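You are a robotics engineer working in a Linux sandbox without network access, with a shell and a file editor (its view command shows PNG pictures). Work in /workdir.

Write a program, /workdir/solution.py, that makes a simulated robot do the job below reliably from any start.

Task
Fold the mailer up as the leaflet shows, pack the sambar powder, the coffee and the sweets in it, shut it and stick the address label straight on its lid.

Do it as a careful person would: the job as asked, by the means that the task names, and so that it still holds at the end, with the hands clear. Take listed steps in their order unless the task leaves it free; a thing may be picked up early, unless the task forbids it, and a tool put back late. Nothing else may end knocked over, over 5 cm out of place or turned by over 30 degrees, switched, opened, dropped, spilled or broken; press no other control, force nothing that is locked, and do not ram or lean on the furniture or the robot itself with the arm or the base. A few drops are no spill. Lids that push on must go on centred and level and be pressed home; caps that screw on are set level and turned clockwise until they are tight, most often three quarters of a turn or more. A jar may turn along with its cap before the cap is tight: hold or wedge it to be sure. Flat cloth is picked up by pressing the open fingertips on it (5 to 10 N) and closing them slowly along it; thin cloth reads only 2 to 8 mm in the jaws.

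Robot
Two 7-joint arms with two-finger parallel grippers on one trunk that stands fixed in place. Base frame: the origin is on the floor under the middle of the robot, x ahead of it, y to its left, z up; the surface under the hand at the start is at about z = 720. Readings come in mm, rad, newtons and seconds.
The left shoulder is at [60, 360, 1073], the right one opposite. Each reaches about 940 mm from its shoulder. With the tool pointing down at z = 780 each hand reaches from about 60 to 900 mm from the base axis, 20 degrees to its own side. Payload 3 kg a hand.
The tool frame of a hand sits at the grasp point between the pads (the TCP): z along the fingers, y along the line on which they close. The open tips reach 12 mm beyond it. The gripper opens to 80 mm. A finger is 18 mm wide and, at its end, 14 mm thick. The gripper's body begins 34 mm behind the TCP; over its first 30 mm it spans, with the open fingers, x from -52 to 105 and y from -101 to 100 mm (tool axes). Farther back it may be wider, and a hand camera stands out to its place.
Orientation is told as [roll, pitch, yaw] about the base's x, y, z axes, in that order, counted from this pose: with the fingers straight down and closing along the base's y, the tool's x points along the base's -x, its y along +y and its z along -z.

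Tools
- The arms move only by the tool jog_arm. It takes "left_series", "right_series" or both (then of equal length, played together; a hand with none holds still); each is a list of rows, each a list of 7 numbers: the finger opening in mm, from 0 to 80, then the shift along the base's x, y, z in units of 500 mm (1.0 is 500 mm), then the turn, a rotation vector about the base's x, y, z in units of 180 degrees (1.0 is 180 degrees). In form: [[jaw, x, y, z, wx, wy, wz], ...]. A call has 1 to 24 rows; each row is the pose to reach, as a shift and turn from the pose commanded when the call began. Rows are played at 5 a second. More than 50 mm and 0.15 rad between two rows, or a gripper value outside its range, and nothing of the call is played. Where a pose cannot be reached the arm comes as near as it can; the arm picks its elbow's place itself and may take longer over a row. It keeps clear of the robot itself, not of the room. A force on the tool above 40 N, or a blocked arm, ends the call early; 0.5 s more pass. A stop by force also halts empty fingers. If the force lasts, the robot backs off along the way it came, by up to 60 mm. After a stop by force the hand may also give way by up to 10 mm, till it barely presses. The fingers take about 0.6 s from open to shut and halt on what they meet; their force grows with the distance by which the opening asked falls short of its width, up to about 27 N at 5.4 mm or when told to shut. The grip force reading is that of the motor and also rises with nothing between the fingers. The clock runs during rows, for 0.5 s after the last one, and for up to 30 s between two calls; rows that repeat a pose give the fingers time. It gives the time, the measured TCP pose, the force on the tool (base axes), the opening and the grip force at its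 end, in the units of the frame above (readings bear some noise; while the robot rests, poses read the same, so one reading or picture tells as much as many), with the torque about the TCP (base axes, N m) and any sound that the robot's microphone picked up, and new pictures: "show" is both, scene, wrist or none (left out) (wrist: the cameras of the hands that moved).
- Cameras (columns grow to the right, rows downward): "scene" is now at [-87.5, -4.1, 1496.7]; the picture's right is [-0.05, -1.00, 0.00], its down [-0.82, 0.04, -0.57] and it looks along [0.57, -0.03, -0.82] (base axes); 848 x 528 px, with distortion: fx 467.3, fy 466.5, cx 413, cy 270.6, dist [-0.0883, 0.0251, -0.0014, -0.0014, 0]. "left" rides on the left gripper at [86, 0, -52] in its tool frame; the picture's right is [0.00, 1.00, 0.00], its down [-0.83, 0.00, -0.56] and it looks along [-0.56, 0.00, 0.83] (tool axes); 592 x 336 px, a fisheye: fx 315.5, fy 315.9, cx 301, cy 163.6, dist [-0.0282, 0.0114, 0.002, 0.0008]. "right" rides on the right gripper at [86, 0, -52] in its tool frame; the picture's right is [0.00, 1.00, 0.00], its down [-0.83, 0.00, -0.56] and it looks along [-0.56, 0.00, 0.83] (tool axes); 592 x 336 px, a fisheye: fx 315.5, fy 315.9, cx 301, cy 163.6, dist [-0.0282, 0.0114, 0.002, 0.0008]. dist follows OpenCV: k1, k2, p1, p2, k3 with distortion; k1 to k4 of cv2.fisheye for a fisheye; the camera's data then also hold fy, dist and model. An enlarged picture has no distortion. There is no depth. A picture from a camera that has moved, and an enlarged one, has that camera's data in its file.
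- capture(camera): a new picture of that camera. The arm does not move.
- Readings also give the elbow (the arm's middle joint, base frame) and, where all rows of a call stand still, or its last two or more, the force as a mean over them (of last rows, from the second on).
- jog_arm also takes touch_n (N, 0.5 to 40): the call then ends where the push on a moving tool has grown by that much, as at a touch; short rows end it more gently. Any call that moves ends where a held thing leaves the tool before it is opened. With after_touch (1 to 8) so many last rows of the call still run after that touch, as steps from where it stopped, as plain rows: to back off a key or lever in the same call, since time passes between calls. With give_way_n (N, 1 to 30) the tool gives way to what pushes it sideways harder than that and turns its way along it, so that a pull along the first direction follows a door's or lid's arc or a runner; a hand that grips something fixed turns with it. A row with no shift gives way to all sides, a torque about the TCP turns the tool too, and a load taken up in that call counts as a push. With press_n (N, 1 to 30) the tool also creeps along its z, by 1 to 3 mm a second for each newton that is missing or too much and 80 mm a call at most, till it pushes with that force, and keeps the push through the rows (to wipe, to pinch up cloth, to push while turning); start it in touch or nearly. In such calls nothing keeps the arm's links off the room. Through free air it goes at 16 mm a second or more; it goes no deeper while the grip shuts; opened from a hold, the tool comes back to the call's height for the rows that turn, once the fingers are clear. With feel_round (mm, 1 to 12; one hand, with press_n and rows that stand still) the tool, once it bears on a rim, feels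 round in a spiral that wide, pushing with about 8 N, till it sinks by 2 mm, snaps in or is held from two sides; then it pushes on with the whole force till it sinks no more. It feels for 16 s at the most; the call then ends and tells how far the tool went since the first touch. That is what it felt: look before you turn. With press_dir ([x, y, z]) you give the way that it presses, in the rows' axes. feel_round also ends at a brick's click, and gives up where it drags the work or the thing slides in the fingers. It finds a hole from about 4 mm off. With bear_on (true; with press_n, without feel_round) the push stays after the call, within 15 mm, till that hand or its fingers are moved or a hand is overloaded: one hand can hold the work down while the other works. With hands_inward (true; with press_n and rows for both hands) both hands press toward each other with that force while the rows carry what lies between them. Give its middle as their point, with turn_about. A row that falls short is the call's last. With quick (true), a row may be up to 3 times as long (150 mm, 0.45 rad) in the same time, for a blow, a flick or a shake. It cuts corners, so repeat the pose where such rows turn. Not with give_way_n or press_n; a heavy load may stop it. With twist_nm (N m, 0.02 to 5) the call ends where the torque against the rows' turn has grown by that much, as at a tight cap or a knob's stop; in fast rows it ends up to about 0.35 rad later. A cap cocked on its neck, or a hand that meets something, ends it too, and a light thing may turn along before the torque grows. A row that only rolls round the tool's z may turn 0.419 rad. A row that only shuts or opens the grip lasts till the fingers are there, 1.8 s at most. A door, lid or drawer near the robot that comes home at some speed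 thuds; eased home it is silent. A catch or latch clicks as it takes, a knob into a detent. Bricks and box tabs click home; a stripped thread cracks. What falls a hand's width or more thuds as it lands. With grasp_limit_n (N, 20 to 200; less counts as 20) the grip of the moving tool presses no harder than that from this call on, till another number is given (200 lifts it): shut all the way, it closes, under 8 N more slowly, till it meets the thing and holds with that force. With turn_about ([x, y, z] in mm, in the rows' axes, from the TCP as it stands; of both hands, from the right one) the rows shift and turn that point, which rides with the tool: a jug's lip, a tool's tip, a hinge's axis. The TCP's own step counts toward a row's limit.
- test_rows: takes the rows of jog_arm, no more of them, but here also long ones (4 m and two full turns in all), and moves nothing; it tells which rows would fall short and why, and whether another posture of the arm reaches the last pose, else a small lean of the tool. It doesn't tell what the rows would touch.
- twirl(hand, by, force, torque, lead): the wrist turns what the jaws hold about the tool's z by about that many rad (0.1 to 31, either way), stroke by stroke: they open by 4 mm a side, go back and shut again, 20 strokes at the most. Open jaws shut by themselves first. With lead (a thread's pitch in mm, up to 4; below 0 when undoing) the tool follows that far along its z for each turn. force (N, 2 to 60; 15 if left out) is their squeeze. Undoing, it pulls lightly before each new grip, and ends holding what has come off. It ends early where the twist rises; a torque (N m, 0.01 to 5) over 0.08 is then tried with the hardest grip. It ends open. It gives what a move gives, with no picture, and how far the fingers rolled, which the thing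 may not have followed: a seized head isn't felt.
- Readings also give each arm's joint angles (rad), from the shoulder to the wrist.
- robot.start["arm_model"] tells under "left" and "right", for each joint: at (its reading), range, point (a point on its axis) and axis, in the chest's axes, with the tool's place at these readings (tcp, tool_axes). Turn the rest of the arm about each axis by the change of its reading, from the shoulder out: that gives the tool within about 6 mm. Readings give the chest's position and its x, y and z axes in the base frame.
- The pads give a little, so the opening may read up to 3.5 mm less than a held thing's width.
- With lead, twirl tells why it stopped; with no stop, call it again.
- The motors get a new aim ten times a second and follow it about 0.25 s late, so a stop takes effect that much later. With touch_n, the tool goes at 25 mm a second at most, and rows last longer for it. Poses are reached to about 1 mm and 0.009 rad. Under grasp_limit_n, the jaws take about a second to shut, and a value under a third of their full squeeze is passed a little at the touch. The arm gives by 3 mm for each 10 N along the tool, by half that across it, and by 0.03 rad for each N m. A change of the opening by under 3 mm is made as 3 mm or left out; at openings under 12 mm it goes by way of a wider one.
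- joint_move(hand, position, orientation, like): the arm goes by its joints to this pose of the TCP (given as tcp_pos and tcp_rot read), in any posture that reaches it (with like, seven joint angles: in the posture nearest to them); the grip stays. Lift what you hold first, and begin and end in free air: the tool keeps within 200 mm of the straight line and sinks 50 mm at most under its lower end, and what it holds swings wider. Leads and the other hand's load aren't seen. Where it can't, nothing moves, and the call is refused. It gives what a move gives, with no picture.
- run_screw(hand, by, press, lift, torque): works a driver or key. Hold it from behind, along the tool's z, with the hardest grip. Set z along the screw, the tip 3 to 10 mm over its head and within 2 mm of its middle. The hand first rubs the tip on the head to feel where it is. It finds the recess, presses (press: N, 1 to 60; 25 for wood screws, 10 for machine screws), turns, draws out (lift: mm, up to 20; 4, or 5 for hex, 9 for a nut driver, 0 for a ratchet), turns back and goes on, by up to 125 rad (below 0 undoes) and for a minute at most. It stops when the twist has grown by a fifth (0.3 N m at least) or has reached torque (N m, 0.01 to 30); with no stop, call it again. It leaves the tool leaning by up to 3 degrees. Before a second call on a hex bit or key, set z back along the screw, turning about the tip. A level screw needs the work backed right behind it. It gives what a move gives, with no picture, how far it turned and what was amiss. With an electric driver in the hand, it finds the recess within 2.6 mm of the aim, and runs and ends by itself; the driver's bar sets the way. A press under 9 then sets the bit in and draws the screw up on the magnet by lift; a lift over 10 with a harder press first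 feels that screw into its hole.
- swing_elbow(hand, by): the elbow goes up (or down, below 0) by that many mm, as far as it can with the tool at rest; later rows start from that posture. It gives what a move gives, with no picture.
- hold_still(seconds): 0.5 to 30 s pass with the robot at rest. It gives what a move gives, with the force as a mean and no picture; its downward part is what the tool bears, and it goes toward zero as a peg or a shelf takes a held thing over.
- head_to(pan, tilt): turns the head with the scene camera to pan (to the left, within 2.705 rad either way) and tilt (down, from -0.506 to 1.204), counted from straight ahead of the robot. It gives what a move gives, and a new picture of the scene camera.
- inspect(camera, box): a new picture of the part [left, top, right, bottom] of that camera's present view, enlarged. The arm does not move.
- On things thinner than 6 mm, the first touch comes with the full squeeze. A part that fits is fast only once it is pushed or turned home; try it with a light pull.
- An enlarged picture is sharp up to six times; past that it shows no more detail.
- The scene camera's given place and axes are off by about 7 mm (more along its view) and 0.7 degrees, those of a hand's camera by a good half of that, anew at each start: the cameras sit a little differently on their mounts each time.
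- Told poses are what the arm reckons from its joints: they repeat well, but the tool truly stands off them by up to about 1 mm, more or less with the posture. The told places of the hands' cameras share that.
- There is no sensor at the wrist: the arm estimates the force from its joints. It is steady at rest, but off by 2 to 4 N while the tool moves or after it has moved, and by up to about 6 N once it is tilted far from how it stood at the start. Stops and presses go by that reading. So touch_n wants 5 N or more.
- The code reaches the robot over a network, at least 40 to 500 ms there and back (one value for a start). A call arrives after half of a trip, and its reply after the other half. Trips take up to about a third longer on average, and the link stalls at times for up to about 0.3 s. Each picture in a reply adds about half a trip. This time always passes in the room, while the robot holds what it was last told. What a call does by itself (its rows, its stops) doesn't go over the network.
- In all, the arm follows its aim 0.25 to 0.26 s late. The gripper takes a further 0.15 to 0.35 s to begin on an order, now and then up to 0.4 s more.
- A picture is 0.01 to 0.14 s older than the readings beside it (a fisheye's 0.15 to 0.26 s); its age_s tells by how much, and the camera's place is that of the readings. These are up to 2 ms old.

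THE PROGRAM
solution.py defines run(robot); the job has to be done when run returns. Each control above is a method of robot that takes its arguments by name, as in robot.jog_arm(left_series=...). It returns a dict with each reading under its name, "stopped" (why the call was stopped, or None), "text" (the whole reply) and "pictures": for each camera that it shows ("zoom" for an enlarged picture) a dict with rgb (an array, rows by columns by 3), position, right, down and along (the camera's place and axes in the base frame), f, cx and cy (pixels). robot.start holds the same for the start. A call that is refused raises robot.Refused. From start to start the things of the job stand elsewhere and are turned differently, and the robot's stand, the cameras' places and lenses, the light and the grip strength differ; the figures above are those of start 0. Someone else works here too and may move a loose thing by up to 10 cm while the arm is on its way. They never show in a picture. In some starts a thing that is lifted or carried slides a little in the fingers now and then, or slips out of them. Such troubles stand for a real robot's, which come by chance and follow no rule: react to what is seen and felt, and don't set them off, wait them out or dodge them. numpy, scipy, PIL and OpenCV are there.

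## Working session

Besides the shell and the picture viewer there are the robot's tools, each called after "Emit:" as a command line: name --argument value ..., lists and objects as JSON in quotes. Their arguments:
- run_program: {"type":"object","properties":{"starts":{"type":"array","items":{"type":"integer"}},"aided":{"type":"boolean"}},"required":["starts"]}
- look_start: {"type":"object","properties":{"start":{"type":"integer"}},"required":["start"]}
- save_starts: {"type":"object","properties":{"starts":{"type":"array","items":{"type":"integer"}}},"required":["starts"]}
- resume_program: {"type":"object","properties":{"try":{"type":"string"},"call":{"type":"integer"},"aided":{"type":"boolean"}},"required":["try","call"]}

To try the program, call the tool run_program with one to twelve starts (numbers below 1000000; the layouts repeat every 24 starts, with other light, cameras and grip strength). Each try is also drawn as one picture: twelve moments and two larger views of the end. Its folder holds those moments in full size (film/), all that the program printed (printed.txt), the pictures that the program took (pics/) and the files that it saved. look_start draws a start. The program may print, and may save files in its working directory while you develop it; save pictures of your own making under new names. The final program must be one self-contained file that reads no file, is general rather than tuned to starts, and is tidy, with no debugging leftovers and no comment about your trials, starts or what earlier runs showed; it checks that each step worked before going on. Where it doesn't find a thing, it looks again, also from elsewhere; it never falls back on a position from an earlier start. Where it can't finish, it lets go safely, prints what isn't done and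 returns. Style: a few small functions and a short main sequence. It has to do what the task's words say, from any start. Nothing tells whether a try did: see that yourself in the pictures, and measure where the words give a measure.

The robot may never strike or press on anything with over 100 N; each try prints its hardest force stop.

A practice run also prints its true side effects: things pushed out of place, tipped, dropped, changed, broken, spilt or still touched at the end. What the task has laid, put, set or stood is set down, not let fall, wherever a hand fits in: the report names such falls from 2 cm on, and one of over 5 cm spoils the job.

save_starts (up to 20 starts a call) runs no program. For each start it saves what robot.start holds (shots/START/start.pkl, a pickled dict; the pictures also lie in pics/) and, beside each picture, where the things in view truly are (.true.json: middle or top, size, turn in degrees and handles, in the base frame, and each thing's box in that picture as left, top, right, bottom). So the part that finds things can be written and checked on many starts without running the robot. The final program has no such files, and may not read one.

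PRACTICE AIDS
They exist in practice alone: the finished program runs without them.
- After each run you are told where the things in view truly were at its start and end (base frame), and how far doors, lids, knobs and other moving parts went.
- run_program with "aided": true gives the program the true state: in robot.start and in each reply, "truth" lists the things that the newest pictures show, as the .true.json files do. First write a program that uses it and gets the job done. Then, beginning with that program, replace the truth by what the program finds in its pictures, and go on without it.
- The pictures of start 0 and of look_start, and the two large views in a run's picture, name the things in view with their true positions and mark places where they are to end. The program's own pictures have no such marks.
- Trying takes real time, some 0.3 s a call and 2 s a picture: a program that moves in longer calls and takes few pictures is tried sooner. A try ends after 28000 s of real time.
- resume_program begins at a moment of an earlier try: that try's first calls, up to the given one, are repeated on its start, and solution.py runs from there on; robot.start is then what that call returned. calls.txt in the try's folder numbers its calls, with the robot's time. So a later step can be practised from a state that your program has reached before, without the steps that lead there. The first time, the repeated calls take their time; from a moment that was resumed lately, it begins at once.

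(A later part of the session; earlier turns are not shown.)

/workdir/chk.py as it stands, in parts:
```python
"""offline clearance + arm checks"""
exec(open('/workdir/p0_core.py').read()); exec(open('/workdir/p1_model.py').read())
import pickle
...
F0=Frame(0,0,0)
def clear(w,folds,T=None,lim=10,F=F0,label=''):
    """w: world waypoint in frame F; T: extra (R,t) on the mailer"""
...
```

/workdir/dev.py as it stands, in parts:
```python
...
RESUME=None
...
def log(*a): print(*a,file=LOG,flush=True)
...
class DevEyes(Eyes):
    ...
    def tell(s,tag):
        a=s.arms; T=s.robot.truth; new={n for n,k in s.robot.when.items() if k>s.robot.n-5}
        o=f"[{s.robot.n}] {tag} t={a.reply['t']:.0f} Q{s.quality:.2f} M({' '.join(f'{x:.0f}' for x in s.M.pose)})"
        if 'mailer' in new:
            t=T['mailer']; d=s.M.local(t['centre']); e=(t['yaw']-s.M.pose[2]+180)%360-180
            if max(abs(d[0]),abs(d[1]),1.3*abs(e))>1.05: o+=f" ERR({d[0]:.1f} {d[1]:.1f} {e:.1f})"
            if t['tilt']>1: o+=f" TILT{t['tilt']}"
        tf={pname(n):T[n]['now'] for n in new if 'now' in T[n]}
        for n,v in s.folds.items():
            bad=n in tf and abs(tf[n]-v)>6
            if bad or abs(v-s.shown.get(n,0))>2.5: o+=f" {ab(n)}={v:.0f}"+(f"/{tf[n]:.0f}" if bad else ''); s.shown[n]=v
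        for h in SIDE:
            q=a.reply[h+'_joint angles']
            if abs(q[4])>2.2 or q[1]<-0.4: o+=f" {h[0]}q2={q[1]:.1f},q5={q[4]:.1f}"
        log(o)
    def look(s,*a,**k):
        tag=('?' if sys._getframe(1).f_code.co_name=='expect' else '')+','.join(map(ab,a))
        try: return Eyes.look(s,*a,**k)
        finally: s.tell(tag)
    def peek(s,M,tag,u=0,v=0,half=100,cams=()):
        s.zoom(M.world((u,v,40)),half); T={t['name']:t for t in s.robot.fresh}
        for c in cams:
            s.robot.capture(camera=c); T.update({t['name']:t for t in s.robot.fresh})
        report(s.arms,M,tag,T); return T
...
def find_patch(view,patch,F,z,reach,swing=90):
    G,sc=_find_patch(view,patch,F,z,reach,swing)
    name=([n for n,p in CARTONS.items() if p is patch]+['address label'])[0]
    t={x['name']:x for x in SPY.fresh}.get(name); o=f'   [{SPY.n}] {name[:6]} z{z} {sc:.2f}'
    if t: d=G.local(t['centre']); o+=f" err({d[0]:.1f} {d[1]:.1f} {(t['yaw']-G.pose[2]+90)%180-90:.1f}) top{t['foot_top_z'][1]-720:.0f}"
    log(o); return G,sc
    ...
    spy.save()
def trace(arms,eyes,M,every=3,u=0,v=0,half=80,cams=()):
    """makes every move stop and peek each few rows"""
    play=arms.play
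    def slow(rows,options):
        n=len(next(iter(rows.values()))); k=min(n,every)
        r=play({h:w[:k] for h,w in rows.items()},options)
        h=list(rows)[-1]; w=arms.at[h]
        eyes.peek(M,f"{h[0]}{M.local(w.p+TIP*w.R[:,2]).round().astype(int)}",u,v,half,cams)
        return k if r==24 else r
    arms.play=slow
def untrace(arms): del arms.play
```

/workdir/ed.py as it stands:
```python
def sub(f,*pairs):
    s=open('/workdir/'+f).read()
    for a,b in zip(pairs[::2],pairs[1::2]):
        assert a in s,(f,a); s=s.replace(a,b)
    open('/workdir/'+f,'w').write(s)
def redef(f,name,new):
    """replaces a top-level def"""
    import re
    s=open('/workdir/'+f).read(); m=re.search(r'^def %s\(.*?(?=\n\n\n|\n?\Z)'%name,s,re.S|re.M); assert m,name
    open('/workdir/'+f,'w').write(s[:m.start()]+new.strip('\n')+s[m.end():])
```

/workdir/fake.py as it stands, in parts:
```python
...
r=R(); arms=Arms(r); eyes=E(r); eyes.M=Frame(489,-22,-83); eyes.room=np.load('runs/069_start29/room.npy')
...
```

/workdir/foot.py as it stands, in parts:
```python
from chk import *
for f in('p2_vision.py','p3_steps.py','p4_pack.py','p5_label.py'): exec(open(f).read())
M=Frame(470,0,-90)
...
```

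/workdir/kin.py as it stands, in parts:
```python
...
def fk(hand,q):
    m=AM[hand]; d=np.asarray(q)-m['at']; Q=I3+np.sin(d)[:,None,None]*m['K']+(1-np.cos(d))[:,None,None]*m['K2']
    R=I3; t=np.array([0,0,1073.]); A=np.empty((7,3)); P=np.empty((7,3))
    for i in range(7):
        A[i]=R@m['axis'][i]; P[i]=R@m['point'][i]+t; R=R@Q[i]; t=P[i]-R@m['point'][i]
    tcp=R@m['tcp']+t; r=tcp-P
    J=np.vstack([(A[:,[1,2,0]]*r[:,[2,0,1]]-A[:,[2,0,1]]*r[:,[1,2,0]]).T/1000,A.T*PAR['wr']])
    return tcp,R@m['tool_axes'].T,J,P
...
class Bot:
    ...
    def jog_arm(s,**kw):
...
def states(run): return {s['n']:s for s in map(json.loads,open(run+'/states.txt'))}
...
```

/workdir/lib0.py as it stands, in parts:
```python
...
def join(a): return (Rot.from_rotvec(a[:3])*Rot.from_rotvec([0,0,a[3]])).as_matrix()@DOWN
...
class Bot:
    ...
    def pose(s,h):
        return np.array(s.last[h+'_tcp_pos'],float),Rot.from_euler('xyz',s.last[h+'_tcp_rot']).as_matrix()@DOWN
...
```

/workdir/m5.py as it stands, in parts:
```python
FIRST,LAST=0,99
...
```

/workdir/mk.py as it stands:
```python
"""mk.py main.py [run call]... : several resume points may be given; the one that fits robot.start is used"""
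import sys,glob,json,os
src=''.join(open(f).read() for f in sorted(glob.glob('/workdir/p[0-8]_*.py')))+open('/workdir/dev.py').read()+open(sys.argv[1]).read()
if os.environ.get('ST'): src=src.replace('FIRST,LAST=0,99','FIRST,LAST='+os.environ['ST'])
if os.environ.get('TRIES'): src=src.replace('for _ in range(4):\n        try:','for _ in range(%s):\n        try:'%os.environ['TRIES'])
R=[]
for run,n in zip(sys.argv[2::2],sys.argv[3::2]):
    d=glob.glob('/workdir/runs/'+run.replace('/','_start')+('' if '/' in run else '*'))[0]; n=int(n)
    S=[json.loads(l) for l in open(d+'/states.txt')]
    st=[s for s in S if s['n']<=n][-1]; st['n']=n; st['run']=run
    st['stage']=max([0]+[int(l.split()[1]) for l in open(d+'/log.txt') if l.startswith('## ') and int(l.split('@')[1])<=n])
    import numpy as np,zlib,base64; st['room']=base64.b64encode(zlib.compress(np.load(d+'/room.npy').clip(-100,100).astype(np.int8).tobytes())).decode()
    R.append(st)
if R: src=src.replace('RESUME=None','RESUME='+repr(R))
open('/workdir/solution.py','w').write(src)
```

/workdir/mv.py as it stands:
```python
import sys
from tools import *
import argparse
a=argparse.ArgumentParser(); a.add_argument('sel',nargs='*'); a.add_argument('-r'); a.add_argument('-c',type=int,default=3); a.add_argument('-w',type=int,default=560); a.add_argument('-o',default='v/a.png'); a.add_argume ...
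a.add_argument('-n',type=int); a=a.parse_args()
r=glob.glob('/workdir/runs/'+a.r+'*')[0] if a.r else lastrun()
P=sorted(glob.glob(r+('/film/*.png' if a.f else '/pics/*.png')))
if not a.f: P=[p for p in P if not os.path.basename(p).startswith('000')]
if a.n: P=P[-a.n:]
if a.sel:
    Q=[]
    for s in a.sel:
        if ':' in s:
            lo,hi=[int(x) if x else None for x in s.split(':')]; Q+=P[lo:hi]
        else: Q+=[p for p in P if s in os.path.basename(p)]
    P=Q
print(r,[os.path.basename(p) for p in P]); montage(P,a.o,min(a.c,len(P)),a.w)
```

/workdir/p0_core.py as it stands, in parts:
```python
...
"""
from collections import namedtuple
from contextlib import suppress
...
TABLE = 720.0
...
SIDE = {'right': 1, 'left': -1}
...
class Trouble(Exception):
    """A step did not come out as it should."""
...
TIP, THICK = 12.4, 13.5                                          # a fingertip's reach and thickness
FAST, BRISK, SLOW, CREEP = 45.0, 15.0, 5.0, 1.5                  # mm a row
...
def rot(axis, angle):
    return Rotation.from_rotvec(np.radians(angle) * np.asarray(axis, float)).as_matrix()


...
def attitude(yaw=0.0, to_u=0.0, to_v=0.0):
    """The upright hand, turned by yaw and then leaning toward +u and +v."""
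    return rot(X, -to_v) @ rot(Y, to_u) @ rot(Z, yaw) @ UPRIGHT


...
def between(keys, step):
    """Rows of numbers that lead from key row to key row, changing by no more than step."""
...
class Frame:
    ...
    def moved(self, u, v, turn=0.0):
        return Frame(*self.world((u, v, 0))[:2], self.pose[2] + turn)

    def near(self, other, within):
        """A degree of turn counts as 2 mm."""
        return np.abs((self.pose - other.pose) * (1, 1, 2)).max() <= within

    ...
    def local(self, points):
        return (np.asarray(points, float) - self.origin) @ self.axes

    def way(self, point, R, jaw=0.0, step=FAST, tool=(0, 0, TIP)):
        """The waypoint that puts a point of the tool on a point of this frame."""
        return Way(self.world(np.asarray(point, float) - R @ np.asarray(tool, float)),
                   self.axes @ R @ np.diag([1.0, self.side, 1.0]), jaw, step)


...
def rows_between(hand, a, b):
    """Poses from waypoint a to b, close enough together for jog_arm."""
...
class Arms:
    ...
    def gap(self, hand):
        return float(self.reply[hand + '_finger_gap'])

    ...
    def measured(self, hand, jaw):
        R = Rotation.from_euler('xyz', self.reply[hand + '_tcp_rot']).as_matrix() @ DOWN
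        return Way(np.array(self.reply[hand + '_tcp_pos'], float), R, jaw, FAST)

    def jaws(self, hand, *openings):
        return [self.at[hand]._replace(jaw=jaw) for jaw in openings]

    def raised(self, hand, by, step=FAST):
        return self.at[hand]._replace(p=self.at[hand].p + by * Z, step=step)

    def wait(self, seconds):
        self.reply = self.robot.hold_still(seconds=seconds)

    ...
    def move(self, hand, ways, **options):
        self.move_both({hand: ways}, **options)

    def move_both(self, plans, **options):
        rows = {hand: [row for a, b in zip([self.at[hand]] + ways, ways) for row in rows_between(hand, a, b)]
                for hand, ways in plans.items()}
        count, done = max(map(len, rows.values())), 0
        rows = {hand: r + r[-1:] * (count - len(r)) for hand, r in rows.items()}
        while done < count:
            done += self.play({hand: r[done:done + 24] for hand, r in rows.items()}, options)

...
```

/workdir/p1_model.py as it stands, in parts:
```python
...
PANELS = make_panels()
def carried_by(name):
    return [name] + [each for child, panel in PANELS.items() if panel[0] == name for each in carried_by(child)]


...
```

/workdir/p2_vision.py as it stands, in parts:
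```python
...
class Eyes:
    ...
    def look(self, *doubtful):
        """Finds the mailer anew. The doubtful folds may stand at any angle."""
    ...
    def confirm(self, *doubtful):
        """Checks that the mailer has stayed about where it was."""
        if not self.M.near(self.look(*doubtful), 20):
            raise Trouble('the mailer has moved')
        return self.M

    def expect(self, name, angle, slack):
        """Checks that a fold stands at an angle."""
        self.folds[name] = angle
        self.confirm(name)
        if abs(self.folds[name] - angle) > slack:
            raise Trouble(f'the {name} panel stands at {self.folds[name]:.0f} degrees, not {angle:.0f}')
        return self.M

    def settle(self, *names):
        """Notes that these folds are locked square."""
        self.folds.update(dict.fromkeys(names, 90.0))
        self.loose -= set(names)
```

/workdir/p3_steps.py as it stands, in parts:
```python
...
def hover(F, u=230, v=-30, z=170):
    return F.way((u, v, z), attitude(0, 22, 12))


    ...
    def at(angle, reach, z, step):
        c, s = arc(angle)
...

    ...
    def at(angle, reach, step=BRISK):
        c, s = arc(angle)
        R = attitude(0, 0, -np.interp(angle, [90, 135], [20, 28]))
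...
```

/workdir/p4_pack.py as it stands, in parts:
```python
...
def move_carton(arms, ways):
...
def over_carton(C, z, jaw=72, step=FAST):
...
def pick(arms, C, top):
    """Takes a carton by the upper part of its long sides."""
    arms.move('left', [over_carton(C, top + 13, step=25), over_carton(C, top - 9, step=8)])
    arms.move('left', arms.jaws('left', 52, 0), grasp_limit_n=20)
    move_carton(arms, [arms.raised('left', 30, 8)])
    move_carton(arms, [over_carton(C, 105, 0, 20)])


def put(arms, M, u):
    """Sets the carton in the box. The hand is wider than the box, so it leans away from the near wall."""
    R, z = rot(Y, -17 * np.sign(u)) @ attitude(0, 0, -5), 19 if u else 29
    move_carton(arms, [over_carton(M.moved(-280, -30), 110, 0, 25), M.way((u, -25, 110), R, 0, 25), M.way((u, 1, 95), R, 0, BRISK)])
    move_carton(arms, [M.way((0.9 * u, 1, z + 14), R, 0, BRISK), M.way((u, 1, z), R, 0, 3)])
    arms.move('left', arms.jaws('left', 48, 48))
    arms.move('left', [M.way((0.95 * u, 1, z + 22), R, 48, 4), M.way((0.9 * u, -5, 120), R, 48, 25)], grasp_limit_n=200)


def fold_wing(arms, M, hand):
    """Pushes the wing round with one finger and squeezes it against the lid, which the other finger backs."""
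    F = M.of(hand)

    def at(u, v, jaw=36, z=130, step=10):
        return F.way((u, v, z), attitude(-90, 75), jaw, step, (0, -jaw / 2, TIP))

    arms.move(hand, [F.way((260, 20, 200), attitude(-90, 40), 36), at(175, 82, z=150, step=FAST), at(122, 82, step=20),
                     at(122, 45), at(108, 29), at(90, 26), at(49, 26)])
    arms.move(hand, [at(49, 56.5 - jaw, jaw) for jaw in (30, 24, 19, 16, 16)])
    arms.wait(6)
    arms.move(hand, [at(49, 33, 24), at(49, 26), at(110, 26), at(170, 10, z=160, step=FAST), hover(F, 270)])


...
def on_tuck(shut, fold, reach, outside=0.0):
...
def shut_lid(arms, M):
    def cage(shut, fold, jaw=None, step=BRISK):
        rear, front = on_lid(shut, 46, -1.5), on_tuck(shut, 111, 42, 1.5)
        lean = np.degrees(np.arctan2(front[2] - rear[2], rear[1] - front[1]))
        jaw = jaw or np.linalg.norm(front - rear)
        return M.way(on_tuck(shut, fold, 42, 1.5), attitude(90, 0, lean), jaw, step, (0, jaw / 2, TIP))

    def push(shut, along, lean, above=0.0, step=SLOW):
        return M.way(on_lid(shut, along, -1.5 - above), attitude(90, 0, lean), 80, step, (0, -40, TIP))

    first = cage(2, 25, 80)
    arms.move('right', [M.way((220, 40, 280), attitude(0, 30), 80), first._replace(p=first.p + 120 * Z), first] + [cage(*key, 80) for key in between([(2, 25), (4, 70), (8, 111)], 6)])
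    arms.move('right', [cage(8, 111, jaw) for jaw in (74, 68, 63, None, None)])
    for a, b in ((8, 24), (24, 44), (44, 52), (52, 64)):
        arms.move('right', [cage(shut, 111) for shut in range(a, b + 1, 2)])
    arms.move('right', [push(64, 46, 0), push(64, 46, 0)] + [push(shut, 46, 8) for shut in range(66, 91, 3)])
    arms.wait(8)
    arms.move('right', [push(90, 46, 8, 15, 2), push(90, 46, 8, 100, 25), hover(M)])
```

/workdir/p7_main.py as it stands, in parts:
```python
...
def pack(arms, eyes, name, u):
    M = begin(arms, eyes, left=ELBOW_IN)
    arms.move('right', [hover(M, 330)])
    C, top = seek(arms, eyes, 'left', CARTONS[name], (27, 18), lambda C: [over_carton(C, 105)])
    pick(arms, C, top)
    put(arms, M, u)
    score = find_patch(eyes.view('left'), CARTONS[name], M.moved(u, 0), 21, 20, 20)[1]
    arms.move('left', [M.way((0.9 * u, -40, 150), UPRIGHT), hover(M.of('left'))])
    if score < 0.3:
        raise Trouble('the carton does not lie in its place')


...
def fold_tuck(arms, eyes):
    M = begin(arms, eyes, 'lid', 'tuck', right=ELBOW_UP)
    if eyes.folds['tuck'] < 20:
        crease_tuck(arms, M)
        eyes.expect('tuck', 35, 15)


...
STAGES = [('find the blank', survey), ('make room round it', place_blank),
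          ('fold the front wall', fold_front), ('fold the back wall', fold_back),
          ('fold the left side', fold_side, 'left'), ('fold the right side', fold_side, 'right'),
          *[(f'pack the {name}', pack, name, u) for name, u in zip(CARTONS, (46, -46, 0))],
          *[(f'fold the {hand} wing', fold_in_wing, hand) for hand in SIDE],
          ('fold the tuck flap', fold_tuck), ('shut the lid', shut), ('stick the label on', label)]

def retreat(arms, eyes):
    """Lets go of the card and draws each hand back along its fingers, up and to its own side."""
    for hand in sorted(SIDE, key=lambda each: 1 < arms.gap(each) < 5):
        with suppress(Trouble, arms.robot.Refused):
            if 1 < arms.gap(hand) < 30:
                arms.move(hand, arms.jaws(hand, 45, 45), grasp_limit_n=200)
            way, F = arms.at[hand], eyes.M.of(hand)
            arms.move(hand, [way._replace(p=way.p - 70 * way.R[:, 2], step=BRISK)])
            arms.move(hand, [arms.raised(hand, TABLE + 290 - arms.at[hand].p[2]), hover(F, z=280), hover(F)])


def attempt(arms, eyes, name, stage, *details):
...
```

```bash
cd /workdir && export OMP_NUM_THREADS=1 && grep -l "left the tool" runs/*/log.txt; grep -h -B2 -A3 "left the tool" runs/0[4-7]*/log.txt | cut -c1-150;  python3 - <<'E' 2>&1 | tail -22
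from kin import *
S=states('runs/071_start27')
for n in (133,135,136,137,138,139,140):
    s=S[n]; print(n,[(fk(h,s['q'][h])[0]-s[h][0]).round(1) for h in SIDE])
E
```

```text
runs/041_start5/log.txt
runs/042_start5/log.txt
runs/052_start5/log.txt
[124] 78: t=283.5 |l p(-59 -52 50) e(-1.2 0.2 2.8) F(0.5 -0.6 7.2) g2.7 |r p(169 -0 68) e(0.4 -0.4 2.4) F(4.1 0.1 6.9) g24.3
   [125] truth: FW=90, LFE=-1, RBE=82, RFE=85, RIW=19, RWT=57, mailer [489.0, 14.0, 722.0] yaw -100.0 tilt 0
[126] pinched: t=285.9 |l p(-57 -51 50) e(0.6 0.6 2.8) F(-0.4 1.5 -0.7) g2.7 |r p(177 0 64) e(0.0 0.0 0.0) F(2.1 -0.2 -0.3) g12.9 STOP row 3 (right ha
   [127] truth: FW=90, LFE=-1, RBE=82, RFE=85, RIW=15, ROW=7, RWT=49, mailer [489.0, 12.0, 722.0] yaw -100.0 tilt 0
[128] 45: t=288.5 |l p(-56 -51 52) e(1.9 1.1 5.3) F(3.8 1.0 6.3) g2.7 |r p(146 -1 119) e(-0.6 -0.5 0.2) F(0.3 0.4 -4.5) g2.7
   [129] truth: FW=90, LFE=-1, LOW=2, RBE=82, RFE=86, RIW=10, ROW=45, RWT=30, mailer [488.0, 8.0, 727.0] yaw -100.0 tilt 3
--
[145] 13: t=334.3 |l p(-57 -52 50) e(0.9 0.1 2.9) F(1.9 0.4 -0.4) g2.7 |r p(88 -0 48) e(0.0 0.0 0.0) F(0.5 -1.5 1.0) g12.8 STOP row 6 (right hand): th
   [146] truth: BW=69, FW=90, LFE=-1, RBE=90, RFE=90, RIW=122, ROW=90, RWT=51, mailer [488.0, 11.0, 722.0] yaw -100.0 tilt 0
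   [147] truth: BW=68, FW=90, LFE=-1, RBE=90, RFE=90, RIW=122, ROW=90, RWT=51, mailer [488.0, 11.0, 722.0] yaw -100.0 tilt 0
[148] z28: t=336.7 |l p(-56 -52 50) e(1.3 -0.2 2.9) F(2.6 0.2 -0.5) g2.7 |r p(88 -0 48) e(-1.6 -0.1 7.3) F(1.5 -5.8 17.9) g12.6
--
[107] RAISED t=209 |l F(0 1 8) g2.7 |r F(0 -1 -2) g0.0 | BW=76 FW=90 LBE=-8 RFE=88 M(475 -19 722 -96)
[109] over t=215 |l F(-2 1 8) g2.7 |r F(4 1 2) g70.0 | BW=76 FW=90 LBE=-8 RBE=94 RFE=90 RIW=14 ROW=90 RWT=54 M(475 -18 722 -96)
  [110] STOP stopped in row 22 (right hand): the held thing left the tool; the commanded pose is now the measured one
[111] narrow t=221 |l F(2 2 0) g2.7 |r F(-4 -1 2) g17.9 | BW=76 FW=90 LBE=-8 RBE=89 RFE=90 RIW=113 ROW=90 RWT=53 M(474 -19 722 -96)
[114] palm t=225 |l F(3 2 -1) g2.7 |r F(-3 -1 21) g18.0 | BW=77 FW=90 LBE=-8 RBE=89 RFE=90 RIW=115 ROW=90 RWT=53 M(474 -19 721 -96)
[117] shut t=227 |l F(1 1 3) g2.7 |r F(-2 -2 20) g14.3 | BW=78 FW=90 RBE=90 RFE=90 RIW=120 ROW=90 RWT=54 M(474 -19 722 -96)
133 [array([-0.3, -0.3,  0.2]), array([-0.7,  0.7, -0.3])]
135 [array([-1.1,  0.9,  0.2]), array([1.1, 0.5, 8. ])]
136 [array([ 0.5, -0.1, -0.1]), array([2.3, 0.7, 8.7])]
137 [array([ 1.3, -0.2, -0. ]), array([2.4, 1.6, 8.7])]
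138 [array([ 2. , -1.1,  0.2]), array([2.3, 1.2, 8.8])]
139 [array([ 1.2, -0.7,  0.3]), array([1.5, 1.8, 8. ])]
140 [array([ 1.2, -0.7,  0.3]), array([ 1.2, -0. ,  8.3])]
```

```bash
cd /workdir && export OMP_NUM_THREADS=1 && python3 - <<'E' 2>&1 | tail -22
from kin import *
S=states('runs/071_start24')
for n in (165,166,167,168,169,170):
    s=S[n]; print(n,[(fk(h,s['q'][h])[0]-s[h][0]).round(1) for h in SIDE])
from ed import *
s=open('p0_core.py').read()
s=s[:s.index('    def move_both')]+'''    def move_both(self, plans, restarts=1, **options):
        """Moves the hands together. A stop makes both let up, so both are brought back before the move goes on."""
        rows = {hand: [row for a, b in zip([self.at[hand]] + ways, ways) for row in rows_between(hand, a, b)]
                for hand, ways in plans.items()}
        count, resting = max(map(len, rows.values())), {hand: [way] for hand, way in self.at.items()}
        rows = {hand: r + r[-1:] * (count - len(r)) for hand, r in rows.items()}
        for first in range(0, count, 24):
            stopped = self.play({hand: r[first:first + 24] for hand, r in rows.items()}, options)
            if stopped:
                row = re.search(r'row (\\d+)', stopped)
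                if not (row and restarts):
                    raise Trouble(stopped)
                rest = {**resting, **{hand: r[first + int(row[1]) - 1:] for hand, r in rows.items()}}
                return self.move_both({hand: [r[0]._replace(step=3), *r[1:]] for hand, r in rest.items()}, restarts - 1, **options)

    def play(self, rows, options):
        """One call of jog_arm; tells why it fell short, if it did."""
        series = {hand + '_series': [
            [float(np.clip(w.jaw, 0, 80)), *map(float, (w.p - self.at[hand].p) / 500),
             *map(float, Rotation.from_matrix(w.R @ self.at[hand].R.T).as_rotvec() / np.pi)] for w in ways]
            for hand, ways in rows.items()}
        self.reply = self.robot.jog_arm(**series, **options)
        self.heard += self.reply['text']
        self.at.update({hand: ways[-1] for hand, ways in rows.items()})
        if not self.reply['stopped'] and 'out of reach' not in self.reply['text']:
            return None
        self.at = {hand: self.measured(hand, min(way.jaw, self.gap(hand))) for hand, way in self.at.items()}
        return self.reply['stopped'] or 'a pose is out of reach'
'''
s=s.replace('from collections import','import re\nfrom collections import')
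open('p0_core.py','w').write(s)
sub('p2_vision.py','''        if not self.M.near(self.look(*doubtful), 20):''','''        before = self.M
        if not self.look(*doubtful).near(before, 20):''')
sub('dev.py',"co_name=='expect'","co_name=='confirm'","(t['yaw']-G.pose[2]+90)%180-90","(t['yaw']-G.pose[2]+45)%90-45","bad=n in tf and abs(tf[n]-v)>6","bad=n in tf and abs(tf[n]-v)>(8 if n in s.loose else 12)",">1.05:",">1.6:","abs(v-s.shown.get(n,0))>2.5","abs(v-s.shown.get(n,0))>(2.5 if n in('front','back') else 9)")
E
```

```text
165 [array([-0.1,  0.6,  2.6]), array([-0.4,  0.1,  0. ])]
166 [array([0.2, 1. , 2.7]), array([0.1, 0. , 0.1])]
167 [array([0.2, 1. , 2.7]), array([0.5, 0.1, 1. ])]
168 [array([ 0.5, -0.1,  2.5]), array([ 0.1, -0.5,  0.3])]
169 [array([ 0.6, -0.1, -0.2]), array([ 0.2,  0.7, -0.4])]
170 [array([-0. ,  0.2, -0. ]), array([ 0.3,  0.2, -0.1])]
```

```bash
cd /workdir && export OMP_NUM_THREADS=1 && python3 - <<'E' 2>&1 | tail -22
from ed import *
s=open('p0_core.py').read()
s=s[:s.index('    def move_both')]+'''    def move_both(self, plans, go_on=True, **options):
        """Moves the hands together. After a first stop they are eased back onto their paths, and the move goes on."""
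        rows = {hand: [row for a, b in zip([self.at[hand]] + ways, ways) for row in rows_between(hand, a, b)]
                for hand, ways in plans.items()}
        count, resting = max(map(len, rows.values())), {hand: [way] for hand, way in self.at.items()}
        rows = {hand: r + r[-1:] * (count - len(r)) for hand, r in rows.items()}
        for first in range(0, count, 24):
            played, why = self.play({hand: r[first:first + 24] for hand, r in rows.items()}, options)
            if why and not go_on:
                raise Trouble(why)
            if why:
                rest = {**resting, **{hand: r[min(first + played, count - 1):] for hand, r in rows.items()}}
                return self.move_both({hand: [r[0]._replace(step=3), *r[1:]] for hand, r in rest.items()}, False, **options)

    def play(self, rows, options):
        """One call of jog_arm. Gives the number of the row at which it ended, and why if it ended early."""
        series = {hand + '_series': [
            [float(np.clip(w.jaw, 0, 80)), *map(float, (w.p - self.at[hand].p) / 500),
             *map(float, Rotation.from_matrix(w.R @ self.at[hand].R.T).as_rotvec() / np.pi)] for w in ways]
            for hand, ways in rows.items()}
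        self.reply = self.robot.jog_arm(**series, **options)
        self.heard += self.reply['text']
        why = self.reply['stopped'] or ''.join(re.findall('out of reach.*', self.reply['text']))
        played = int((re.findall(r'row (\\d+)', why) or [24])[0])
        self.at.update({hand: ways[:played][-1] for hand, ways in rows.items()})
        if why:
            self.at.update({hand: self.measured(hand, self.at[hand].jaw) for hand in (SIDE if self.reply['stopped'] else rows)})
        return played, why
'''
open('p0_core.py','w').write(s)
s=open('dev.py').read()
s=s[:s.index('def trace')]+'''def trace(arms,eyes,M,every=3,u=0,v=0,half=80,cams=()):
    """makes every move stop and peek each few rows"""
    play=arms.play
    def slow(rows,options):
        for i in range(0,len(next(iter(rows.values()))),every):
            k,why=play({h:w[i:i+every] for h,w in rows.items()},options)
            h=list(rows)[-1]; w=arms.at[h]
            eyes.peek(M,f"{h[0]}{M.local(w.p+TIP*w.R[:,2]).round().astype(int)}",u,v,half,cams)
            if why: return i+k,why
        return 24,''
    arms.play=slow
def untrace(arms): del arms.play
'''
open('dev.py','w').write(s)
open('m5.py','w').write('''FIRST,LAST=0,99
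def main(arms,eyes):
    if RESUME and RESUME['stage']>5: eyes.settle(*[n for n in PANELS if n not in carried_by('lid')+['base']])
    for k,stage in enumerate(STAGES):
        if (RESUME['stage'] if RESUME else FIRST)<=k<=LAST:
            log(f'## {k} {stage[0]} @{arms.robot.n}')
            if not attempt(arms,eyes,*stage): log('GAVE UP'); return
''')
E
TRIES=2 python3 mk.py m5.py && python3 fake.py 2>&1 | tail -1;  TRIES=2 python3 mk.py m5.py 071/26 377
```

```text
stick the label on True 710 439
```

Emit:
resume_program --try "071_start26" --call 377 --aided true

```text
start 26: the program ran to its end; ended at 942 s after 135 calls; force stops 2, the hardest at 40 N; side effects: parcel coffee was dropped, not set down; coffee was let fall 19 cm into its place; picture: runs/075_start26/film.png
truly, at the start (base frame, mm): mailer middle [481.0, 63.0, 721.0], turned -83.0 degrees; sambar powder middle [364.0, 361.0, 738.0], turned 4.0 degrees; mailer inside top [485.0, 63.0, 723.0], turned -83.0 degrees; coffee middle [353.0, 446.0, 738.0], turned 8.0 degrees; sweets middle [342.0, 530.0, 738.0], turned 12.0 degrees; address label middle [490.0, -301.0, 795.0], turned -78.0 degrees; mailer right lid wing middle [667.0, -24.0, 721.0], turned to 0.0 degrees (shut 90.0, open 0.0); mailer right back ear middle [581.0, -40.0, 721.0], turned to 0.0 degrees (shut 90.0, open 0.0); mailer lid middle [655.0, 83.0, 721.0], turned to -0.0 degrees (shut 90.0, open 0.0); mailer back wall middle [569.0, 73.0, 721.0], turned to -0.0 degrees (shut 90.0, open 0.0); mailer right outer wall middle [496.0, -64.0, 721.0], turned to -0.0 degrees (shut 90.0, open 0.0); parcel goods board middle [353.0, 446.0, 724.0], turned 8.0 degrees; mailer right wall top middle [500.0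, -102.0, 721.0], turned to 0.0 degrees (shut 90.0, open 0.0); mailer tuck flap middle [738.0, 92.0, 721.0], turned to -0.0 degrees (shut 90.0, open 0.0); mailer right inner wall middle [504.0, -139.0, 721.0], turned to 0.0 degrees (shut 90.0, open 0.0); mailer left lid wing middle [643.0, 190.0, 721.0], turned to 0.0 degrees (shut 90.0, open 0.0)
truly, at the end (base frame, mm): mailer middle [513.0, -29.0, 721.0], turned -91.0 degrees; sambar powder middle [501.0, -75.0, 732.0], turned 0.0 degrees; mailer inside top [517.0, -29.0, 723.0], turned -91.0 degrees; coffee middle [419.0, 341.0, 751.0], turned -23.0 degrees; sweets middle [508.0, -29.0, 732.0], turned -1.0 degrees; address label middle [490.0, -301.0, 795.0], turned -78.0 degrees; label feeder middle [530.0, -292.0, 757.0], turned -78.0 degrees; mailer left wall top middle [514.0, 61.0, 791.0], turned to 80.5 degrees (shut 90.0, open 0.0); mailer right wall top middle [512.0, -119.0, 790.0], turned to 93.8 degrees (shut 90.0, open 0.0); mailer left lid wing middle [509.0, 51.0, 799.0], turned to 95.1 degrees (shut 90.0, open 0.0); mailer right lid wing middle [507.0, -109.0, 799.0], turned to 93.8 degrees (shut 90.0, open 0.0); mailer left outer wall middle [514.0, 65.0, 756.0], turned to 89.7 degrees (shut 90.0, open 0.0); mailer right outer wall middle [512.0, -122.0, 756.0], turned to 89.6 degrees (shut 90.0, open 0.0); mailer left front ear middle [484.0, 62.0, 755.0], turned to 89.5 degrees (shut 90.0, open 0.0); mailer right front ear middle [482.0, -119.0, 755.0], turned to 89.5 degrees (shut 90.0, open 0.0); mailer left inner wall middle [514.0, 58.0, 758.0], turned to 98.8 degrees (shut 90.0, open 0.0)
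truly, parts that move: mailer right lid wing turns from 90 (shut) to 0 (open) degrees: 0 at the start, 0 to 159.1 on the way, 93.8 at the end; mailer right back ear turns from 90 (shut) to 0 (open) degrees: 0 at the start, -19.5 to 158.1 on the way, 89.5 at the end; mailer lid turns from 90 (shut) to 0 (open) degrees: -0 at the start, -1.8 to 87.1 on the way, 54.3 at the end; mailer back wall turns from 90 (shut) to 0 (open) degrees: -0 at the start, -0 to 144.8 on the way, 91.1 at the end; mailer right outer wall turns from 90 (shut) to 0 (open) degrees: -0 at the start, -0.6 to 90.4 on the way, 89.6 at the end; mailer right wall top turns from 90 (shut) to 0 (open) degrees: 0 at the start, 0 to 99.2 on the way, 93.8 at the end; mailer tuck flap turns from 90 (shut) to 0 (open) degrees: -0 at the start, -0 to 59.2 on the way, 29.2 at the end; mailer right inner wall turns from 90 (shut) to 0 (open) degrees: 0 at the start, 0 to 107.1 on the way, 85.6 at the end
```

```bash
cd /workdir; ./lg | cut -c1-200
```

```text
== 075_start26
## 9 fold the right wing @379
[389] RW t=679 Q0.89 M(490 -31 -90) RT=90 LT=90 LI=90
[396] ? t=690 Q0.67 M(490 -31 -90)
[408] ?RW t=722 Q0.88 M(490 -31 -90) RW=93
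## 10 fold the left wing @408
[417] LW t=731 Q0.89 M(490 -31 -90)
[424] ? t=742 Q0.60 M(490 -30 -90)
[436] ?LW t=774 Q0.88 M(491 -31 -90) LW=94
## 11 fold the tuck flap @436
[446] l,t t=785 Q0.88 M(491 -31 -90)
[455] ?t t=809 Q0.85 M(502 -30 -90) t=30
## 12 shut the lid @455
[465] l,t t=822 Q0.85 M(502 -31 -90)
[480] ?l t=865 Q0.72 M(511 -30 -91) l=56 t=91
  [480] >> Could not shut the lid: the lid panel stands at 56 degrees, not 90
[493] l,t t=881 Q0.76 M(511 -29 -91) t=29 LW=86/95
[508] ?l t=924 Q0.77 M(514 -29 -91) LW=86/95
  [508] >> Could not shut the lid: the lid panel stands at 57 degrees, not 90
GAVE UP
```

```bash
cd /workdir && ./lg 063 | cut -c1-200 | tail -12; python3 mv.py -r 075 -w 400 -c 3 -n 12 >/dev/null; diff <(head -380 runs/075_start26/calls.txt) <(head -380 runs/071_start26/calls.txt) | head -8
```

```text
== 063_start5
[291] pinched t=523 |l F(2 4 -0) g80.1 |r F(1 1 -0) g2.7 | BW=90 LLW=94 LWT=89 RBE=90 RFE=90 RIW=91 RLW=93 ROW=90 RWT=89 M(468 -89 722 -90)
[294] tuck t=527 |l F(2 4 -0) g80.1 |r F(0 0 2) g2.7 | BW=91 FW=90 LLW=94 RFE=90 RIW=91 RLW=93 ROW=90 RWT=89 lid=13 tuck=63 M(477 -89 721 -90)
[299] TUCK t=537 |l F(2 3 -0) g80.1 |r F(1 0 -2) g24.8 | LLW=94 LOW=90 LWT=89 RFE=90 RIW=91 RLW=93 ROW=90 RWT=89 tuck=32 M(475 -89 721 -90)
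[304] pressed t=550 |l F(2 5 -1) g80.1 |r F(3 -1 6) g80.1 | BW=91 FW=90 LIW=90 LLW=94 LWT=89 RIW=91 RLW=93 RWT=89 lid=14 tuck=113 M(475 -89 721 -90)
[309] cage 24 t=555 |l F(2 5 -1) g80.1 |r F(0 0 2) g60.2 | BW=91 FW=90 LIW=90 LLW=94 LWT=89 RIW=91 RLW=93 RWT=89 lid=15 tuck=118 M(471 -89 721 -90)
[313] cage 44 t=558 |l F(2 5 -1) g80.1 |r F(-0 -0 5) g60.4 | BW=91 FW=90 LIW=90 LLW=94 LWT=89 RIW=91 RLW=93 RWT=89 lid=36 tuck=118 M(471 -89 721 -90)
[317] cage 52 t=561 |l F(2 5 -1) g80.1 |r F(1 -1 6) g60.4 | BW=91 FW=90 LIW=90 LLW=94 LWT=89 RIW=91 RLW=93 RWT=89 lid=46 tuck=118 M(471 -89 721 -90)
[321] cage 64 t=564 |l F(2 5 -1) g80.1 |r F(2 -3 7) g60.4 | BW=91 FW=90 LIW=90 LLW=94 LWT=89 RIW=91 RLW=93 RWT=89 lid=59 tuck=118 M(471 -89 721 -90)
[324] down t=568 |l F(2 5 -2) g80.1 |r F(1 -2 7) g79.2 | BW=91 FW=89 LIW=90 LLW=94 LWT=89 RIW=91 RLW=93 RWT=89 lid=89 tuck=90 M(466 -89 721 -90)
[329] SHUT t=582 |l F(1 5 -1) g80.1 |r F(-0 -2 1) g0.0 | LFE=90 LIW=90 LLW=94 LOW=90 LWT=89 RFE=90 RIW=91 RLW=93 ROW=90 RWT=89 M(466 -89 721 -90)
275,380c275,380
< 275 515.4 s joint_move
< 276 516.3 s jog_arm
< 277 518.2 s joint_move
< 278 519.4 s hold_still
< 279 519.5 s capture
< 280 520.8 s hold_still
< 281 520.9 s capture
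```

View /workdir/v/a.png

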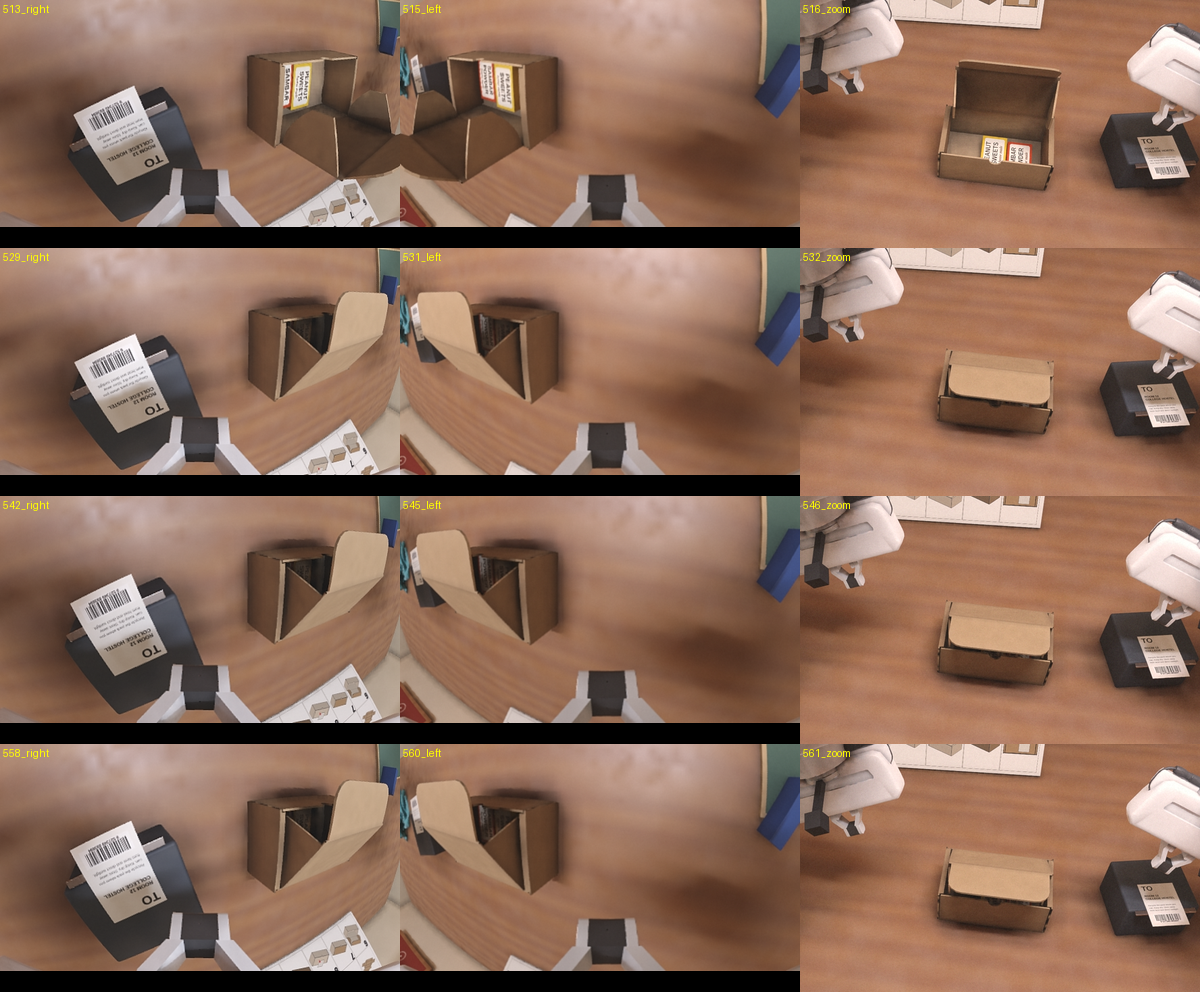

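```bash
cd /workdir && export OMP_NUM_THREADS=1 && python3 - <<'E' 2>&1 | tail -22
from ed import *
redef('p4_pack.py','crease_tuck','''
def crease_tuck(arms, M, start):
    """Pinches the tuck flap from the side and rolls it forward."""
    def at(fold, shut, u=48, jaw=0, step=BRISK):
        return M.way(on_tuck(shut, fold, 50) + u * X, rot(X, fold + shut) @ attitude(-90, 85), jaw, step)

    arms.move('right', [M.way((260, 20, 230), attitude(-90, 40), 50), at(*start, 120, 50, FAST)] + [at(*start, jaw=jaw) for jaw in (50, 25, 0, 0)])
    arms.move('right', [at(*key) for key in between([start, (start[0] + 15, 7), (60, 7), (112, 2)], 5)])
    arms.wait(5)
    arms.move('right', [at(*key) for key in between([(112, 2), (62, 2)], 6)] + [at(62, 2, jaw=30)] * 2 + [at(62, 2, 170, 30)])
''')
sub('p4_pack.py','first = cage(2, 25, 80)','first = cage(2, 42, 80)','[(2, 25), (4, 70), (8, 111)]','[(2, 42), (4, 70), (8, 111)]',
'''    move_carton(arms, [arms.raised('left', 30, 8)])
    move_carton(arms, [over_carton(C, 105, 0, 20)])
''','''    move_carton(arms, [over_carton(C, 46, 0, 8)])
''',
'[over_carton(M.moved(-280, -30), 110, 0, 25), M.way((u, -25, 110), R, 0, 25), M.way((u, 1, 95), R, 0, BRISK)]',
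'''[over_carton(M.moved(-220, -30), z, 0, 25) for z in (46, 98)])
    move_carton(arms, [M.way((u, -25, 98), R, 0, 25), M.way((u, 1, 95), R, 0, BRISK)]''',
'def fold_wing','''def put_back(arms, C, top):
    """Sets a carton that is still in the jaws down where it was taken from."""
    if 38 < arms.gap('left') < 47:
        arms.move('left', [arms.at_height('left', 105, BRISK), over_carton(C, 105, 0, 25), over_carton(C, top - 8, 0, 8)])
        arms.move('left', arms.jaws('left', 60, 60))


def fold_wing''')
sub('p0_core.py','    def wait(','''    def at_height(self, hand, z, step=FAST):
        return self.raised(hand, TABLE + TIP + z - self.at[hand].p[2], step)

    def wait(''')
sub('p7_main.py',"arms.raised(hand, TABLE + 290 - arms.at[hand].p[2])","arms.at_height(hand, 280)",
'''    pick(arms, C, top)
    put(arms, M, u)
''','''    try:
        pick(arms, C, top)
        put(arms, M, u)
    except Trouble:
        put_back(arms, C, top)
        raise
''','''    if eyes.folds['tuck'] < 20:
        crease_tuck(arms, M)
        eyes.expect('tuck', 35, 15)''','''    if eyes.folds['tuck'] < 45:
        crease_tuck(arms, M, (eyes.folds['tuck'], eyes.folds['lid']))
        arms.move('right', [hover(M, 260, z=210)])
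        eyes.expect('tuck', 60, 15)''',
'''          *[(f'fold the {hand} wing', fold_in_wing, hand) for hand in SIDE],
          ('fold the tuck flap', fold_tuck), ('shut''','''          ('fold the tuck flap', fold_tuck), *[(f'fold the {hand} wing', fold_in_wing, hand) for hand in SIDE],
          ('shut''')
E
python3 - <<'E' 2>&1 | tail -22
from chk import *
exec(open('p4_pack.py').read())
f={n:90 for n in PANELS if 'wing' not in n and n not in('base','lid','tuck')}
for fold,shut in((60,7),(90,4),(112,2)):
    clear(F0.way(on_tuck(shut,fold,50)+48*X,rot(X,fold+shut)@attitude(-90,85),3),{**f,'lid':shut,'tuck':fold},label=str(fold))
g={**f,'lid':3,'tuck':60}
clear(F0.way((22,-54.5,36),attitude(90,5),3),g,lim=25,label='holder')
for z in(85,100): clear(F0.way((27,-60,z),attitude(90,5),50),g,lim=25,label='holder up')
clear(F0.way((27,-85,140),attitude(90,5),50),g,lim=25,label='holder app')
for u,v,j in((122,82,36),(90,26,36),(49,26,36),(49,40.5,16)): clear(F0.way((u,v,130),attitude(-90,75),j,5,(0,-j/2,TIP)),{**g,'right wing':150},lim=15,label='wing')
E
```

```text
60 zmin 90 umax(z<80) 0 | fout-tuck -0, fin-tuck 0, block-Rwing 8
90 zmin 67 umax(z<80) 163 | palm-Router -2, palm-Rtop -2, fin-tuck -0, fout-tuck 0, block-Rwing 1, palm-Rfront ear 5, palm-Rinner 5, palm-Rback ear 8
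112 zmin 45 umax(z<80) 163 | palm-Rwing -5, block-Rwing -3, palm-Router -2, palm-Rtop -2, fin-tuck -0, fout-tuck 0, palm-Rback ear 1, palm-back 4, palm-Rinner 5
holder zmin 80 umax(z<80) 0 | wrist-tuck -11, fout-front -0, fin-front 0, palm-lid 2, palm-front 9, palm-back 11, palm-Rwing 17, cam-Router 22, cam-Rtop 22, palm-tuck 22, cam-front 23, block-front 24
holder up zmin 129 umax(z<80) 0 | palm-tuck -15, wrist-tuck 6, palm-lid 6, palm-Rwing 16, fout-front 22
holder up zmin 144 umax(z<80) 0 | palm-tuck -21, palm-lid 6, wrist-tuck 10, palm-Rwing 17
holder app zmin 184 umax(z<80) 0 | palm-tuck -14, fout-tuck 22
wing zmin 95 umax(z<80) 0 | 
wing zmin 95 umax(z<80) 0 | fin-Rwing 12, fin-lid 12
wing zmin 95 umax(z<80) 0 | fout-Rwing 2, palm-lid 6, palm-Rwing 6, fin-lid 9, fin-Rwing 10, palm-tuck 14
wing zmin 95 umax(z<80) 0 | fout-Rwing -6, fin-lid 4, fin-Rwing 4, palm-lid 6, palm-Rwing 6, fout-lid 8, palm-tuck 14
```

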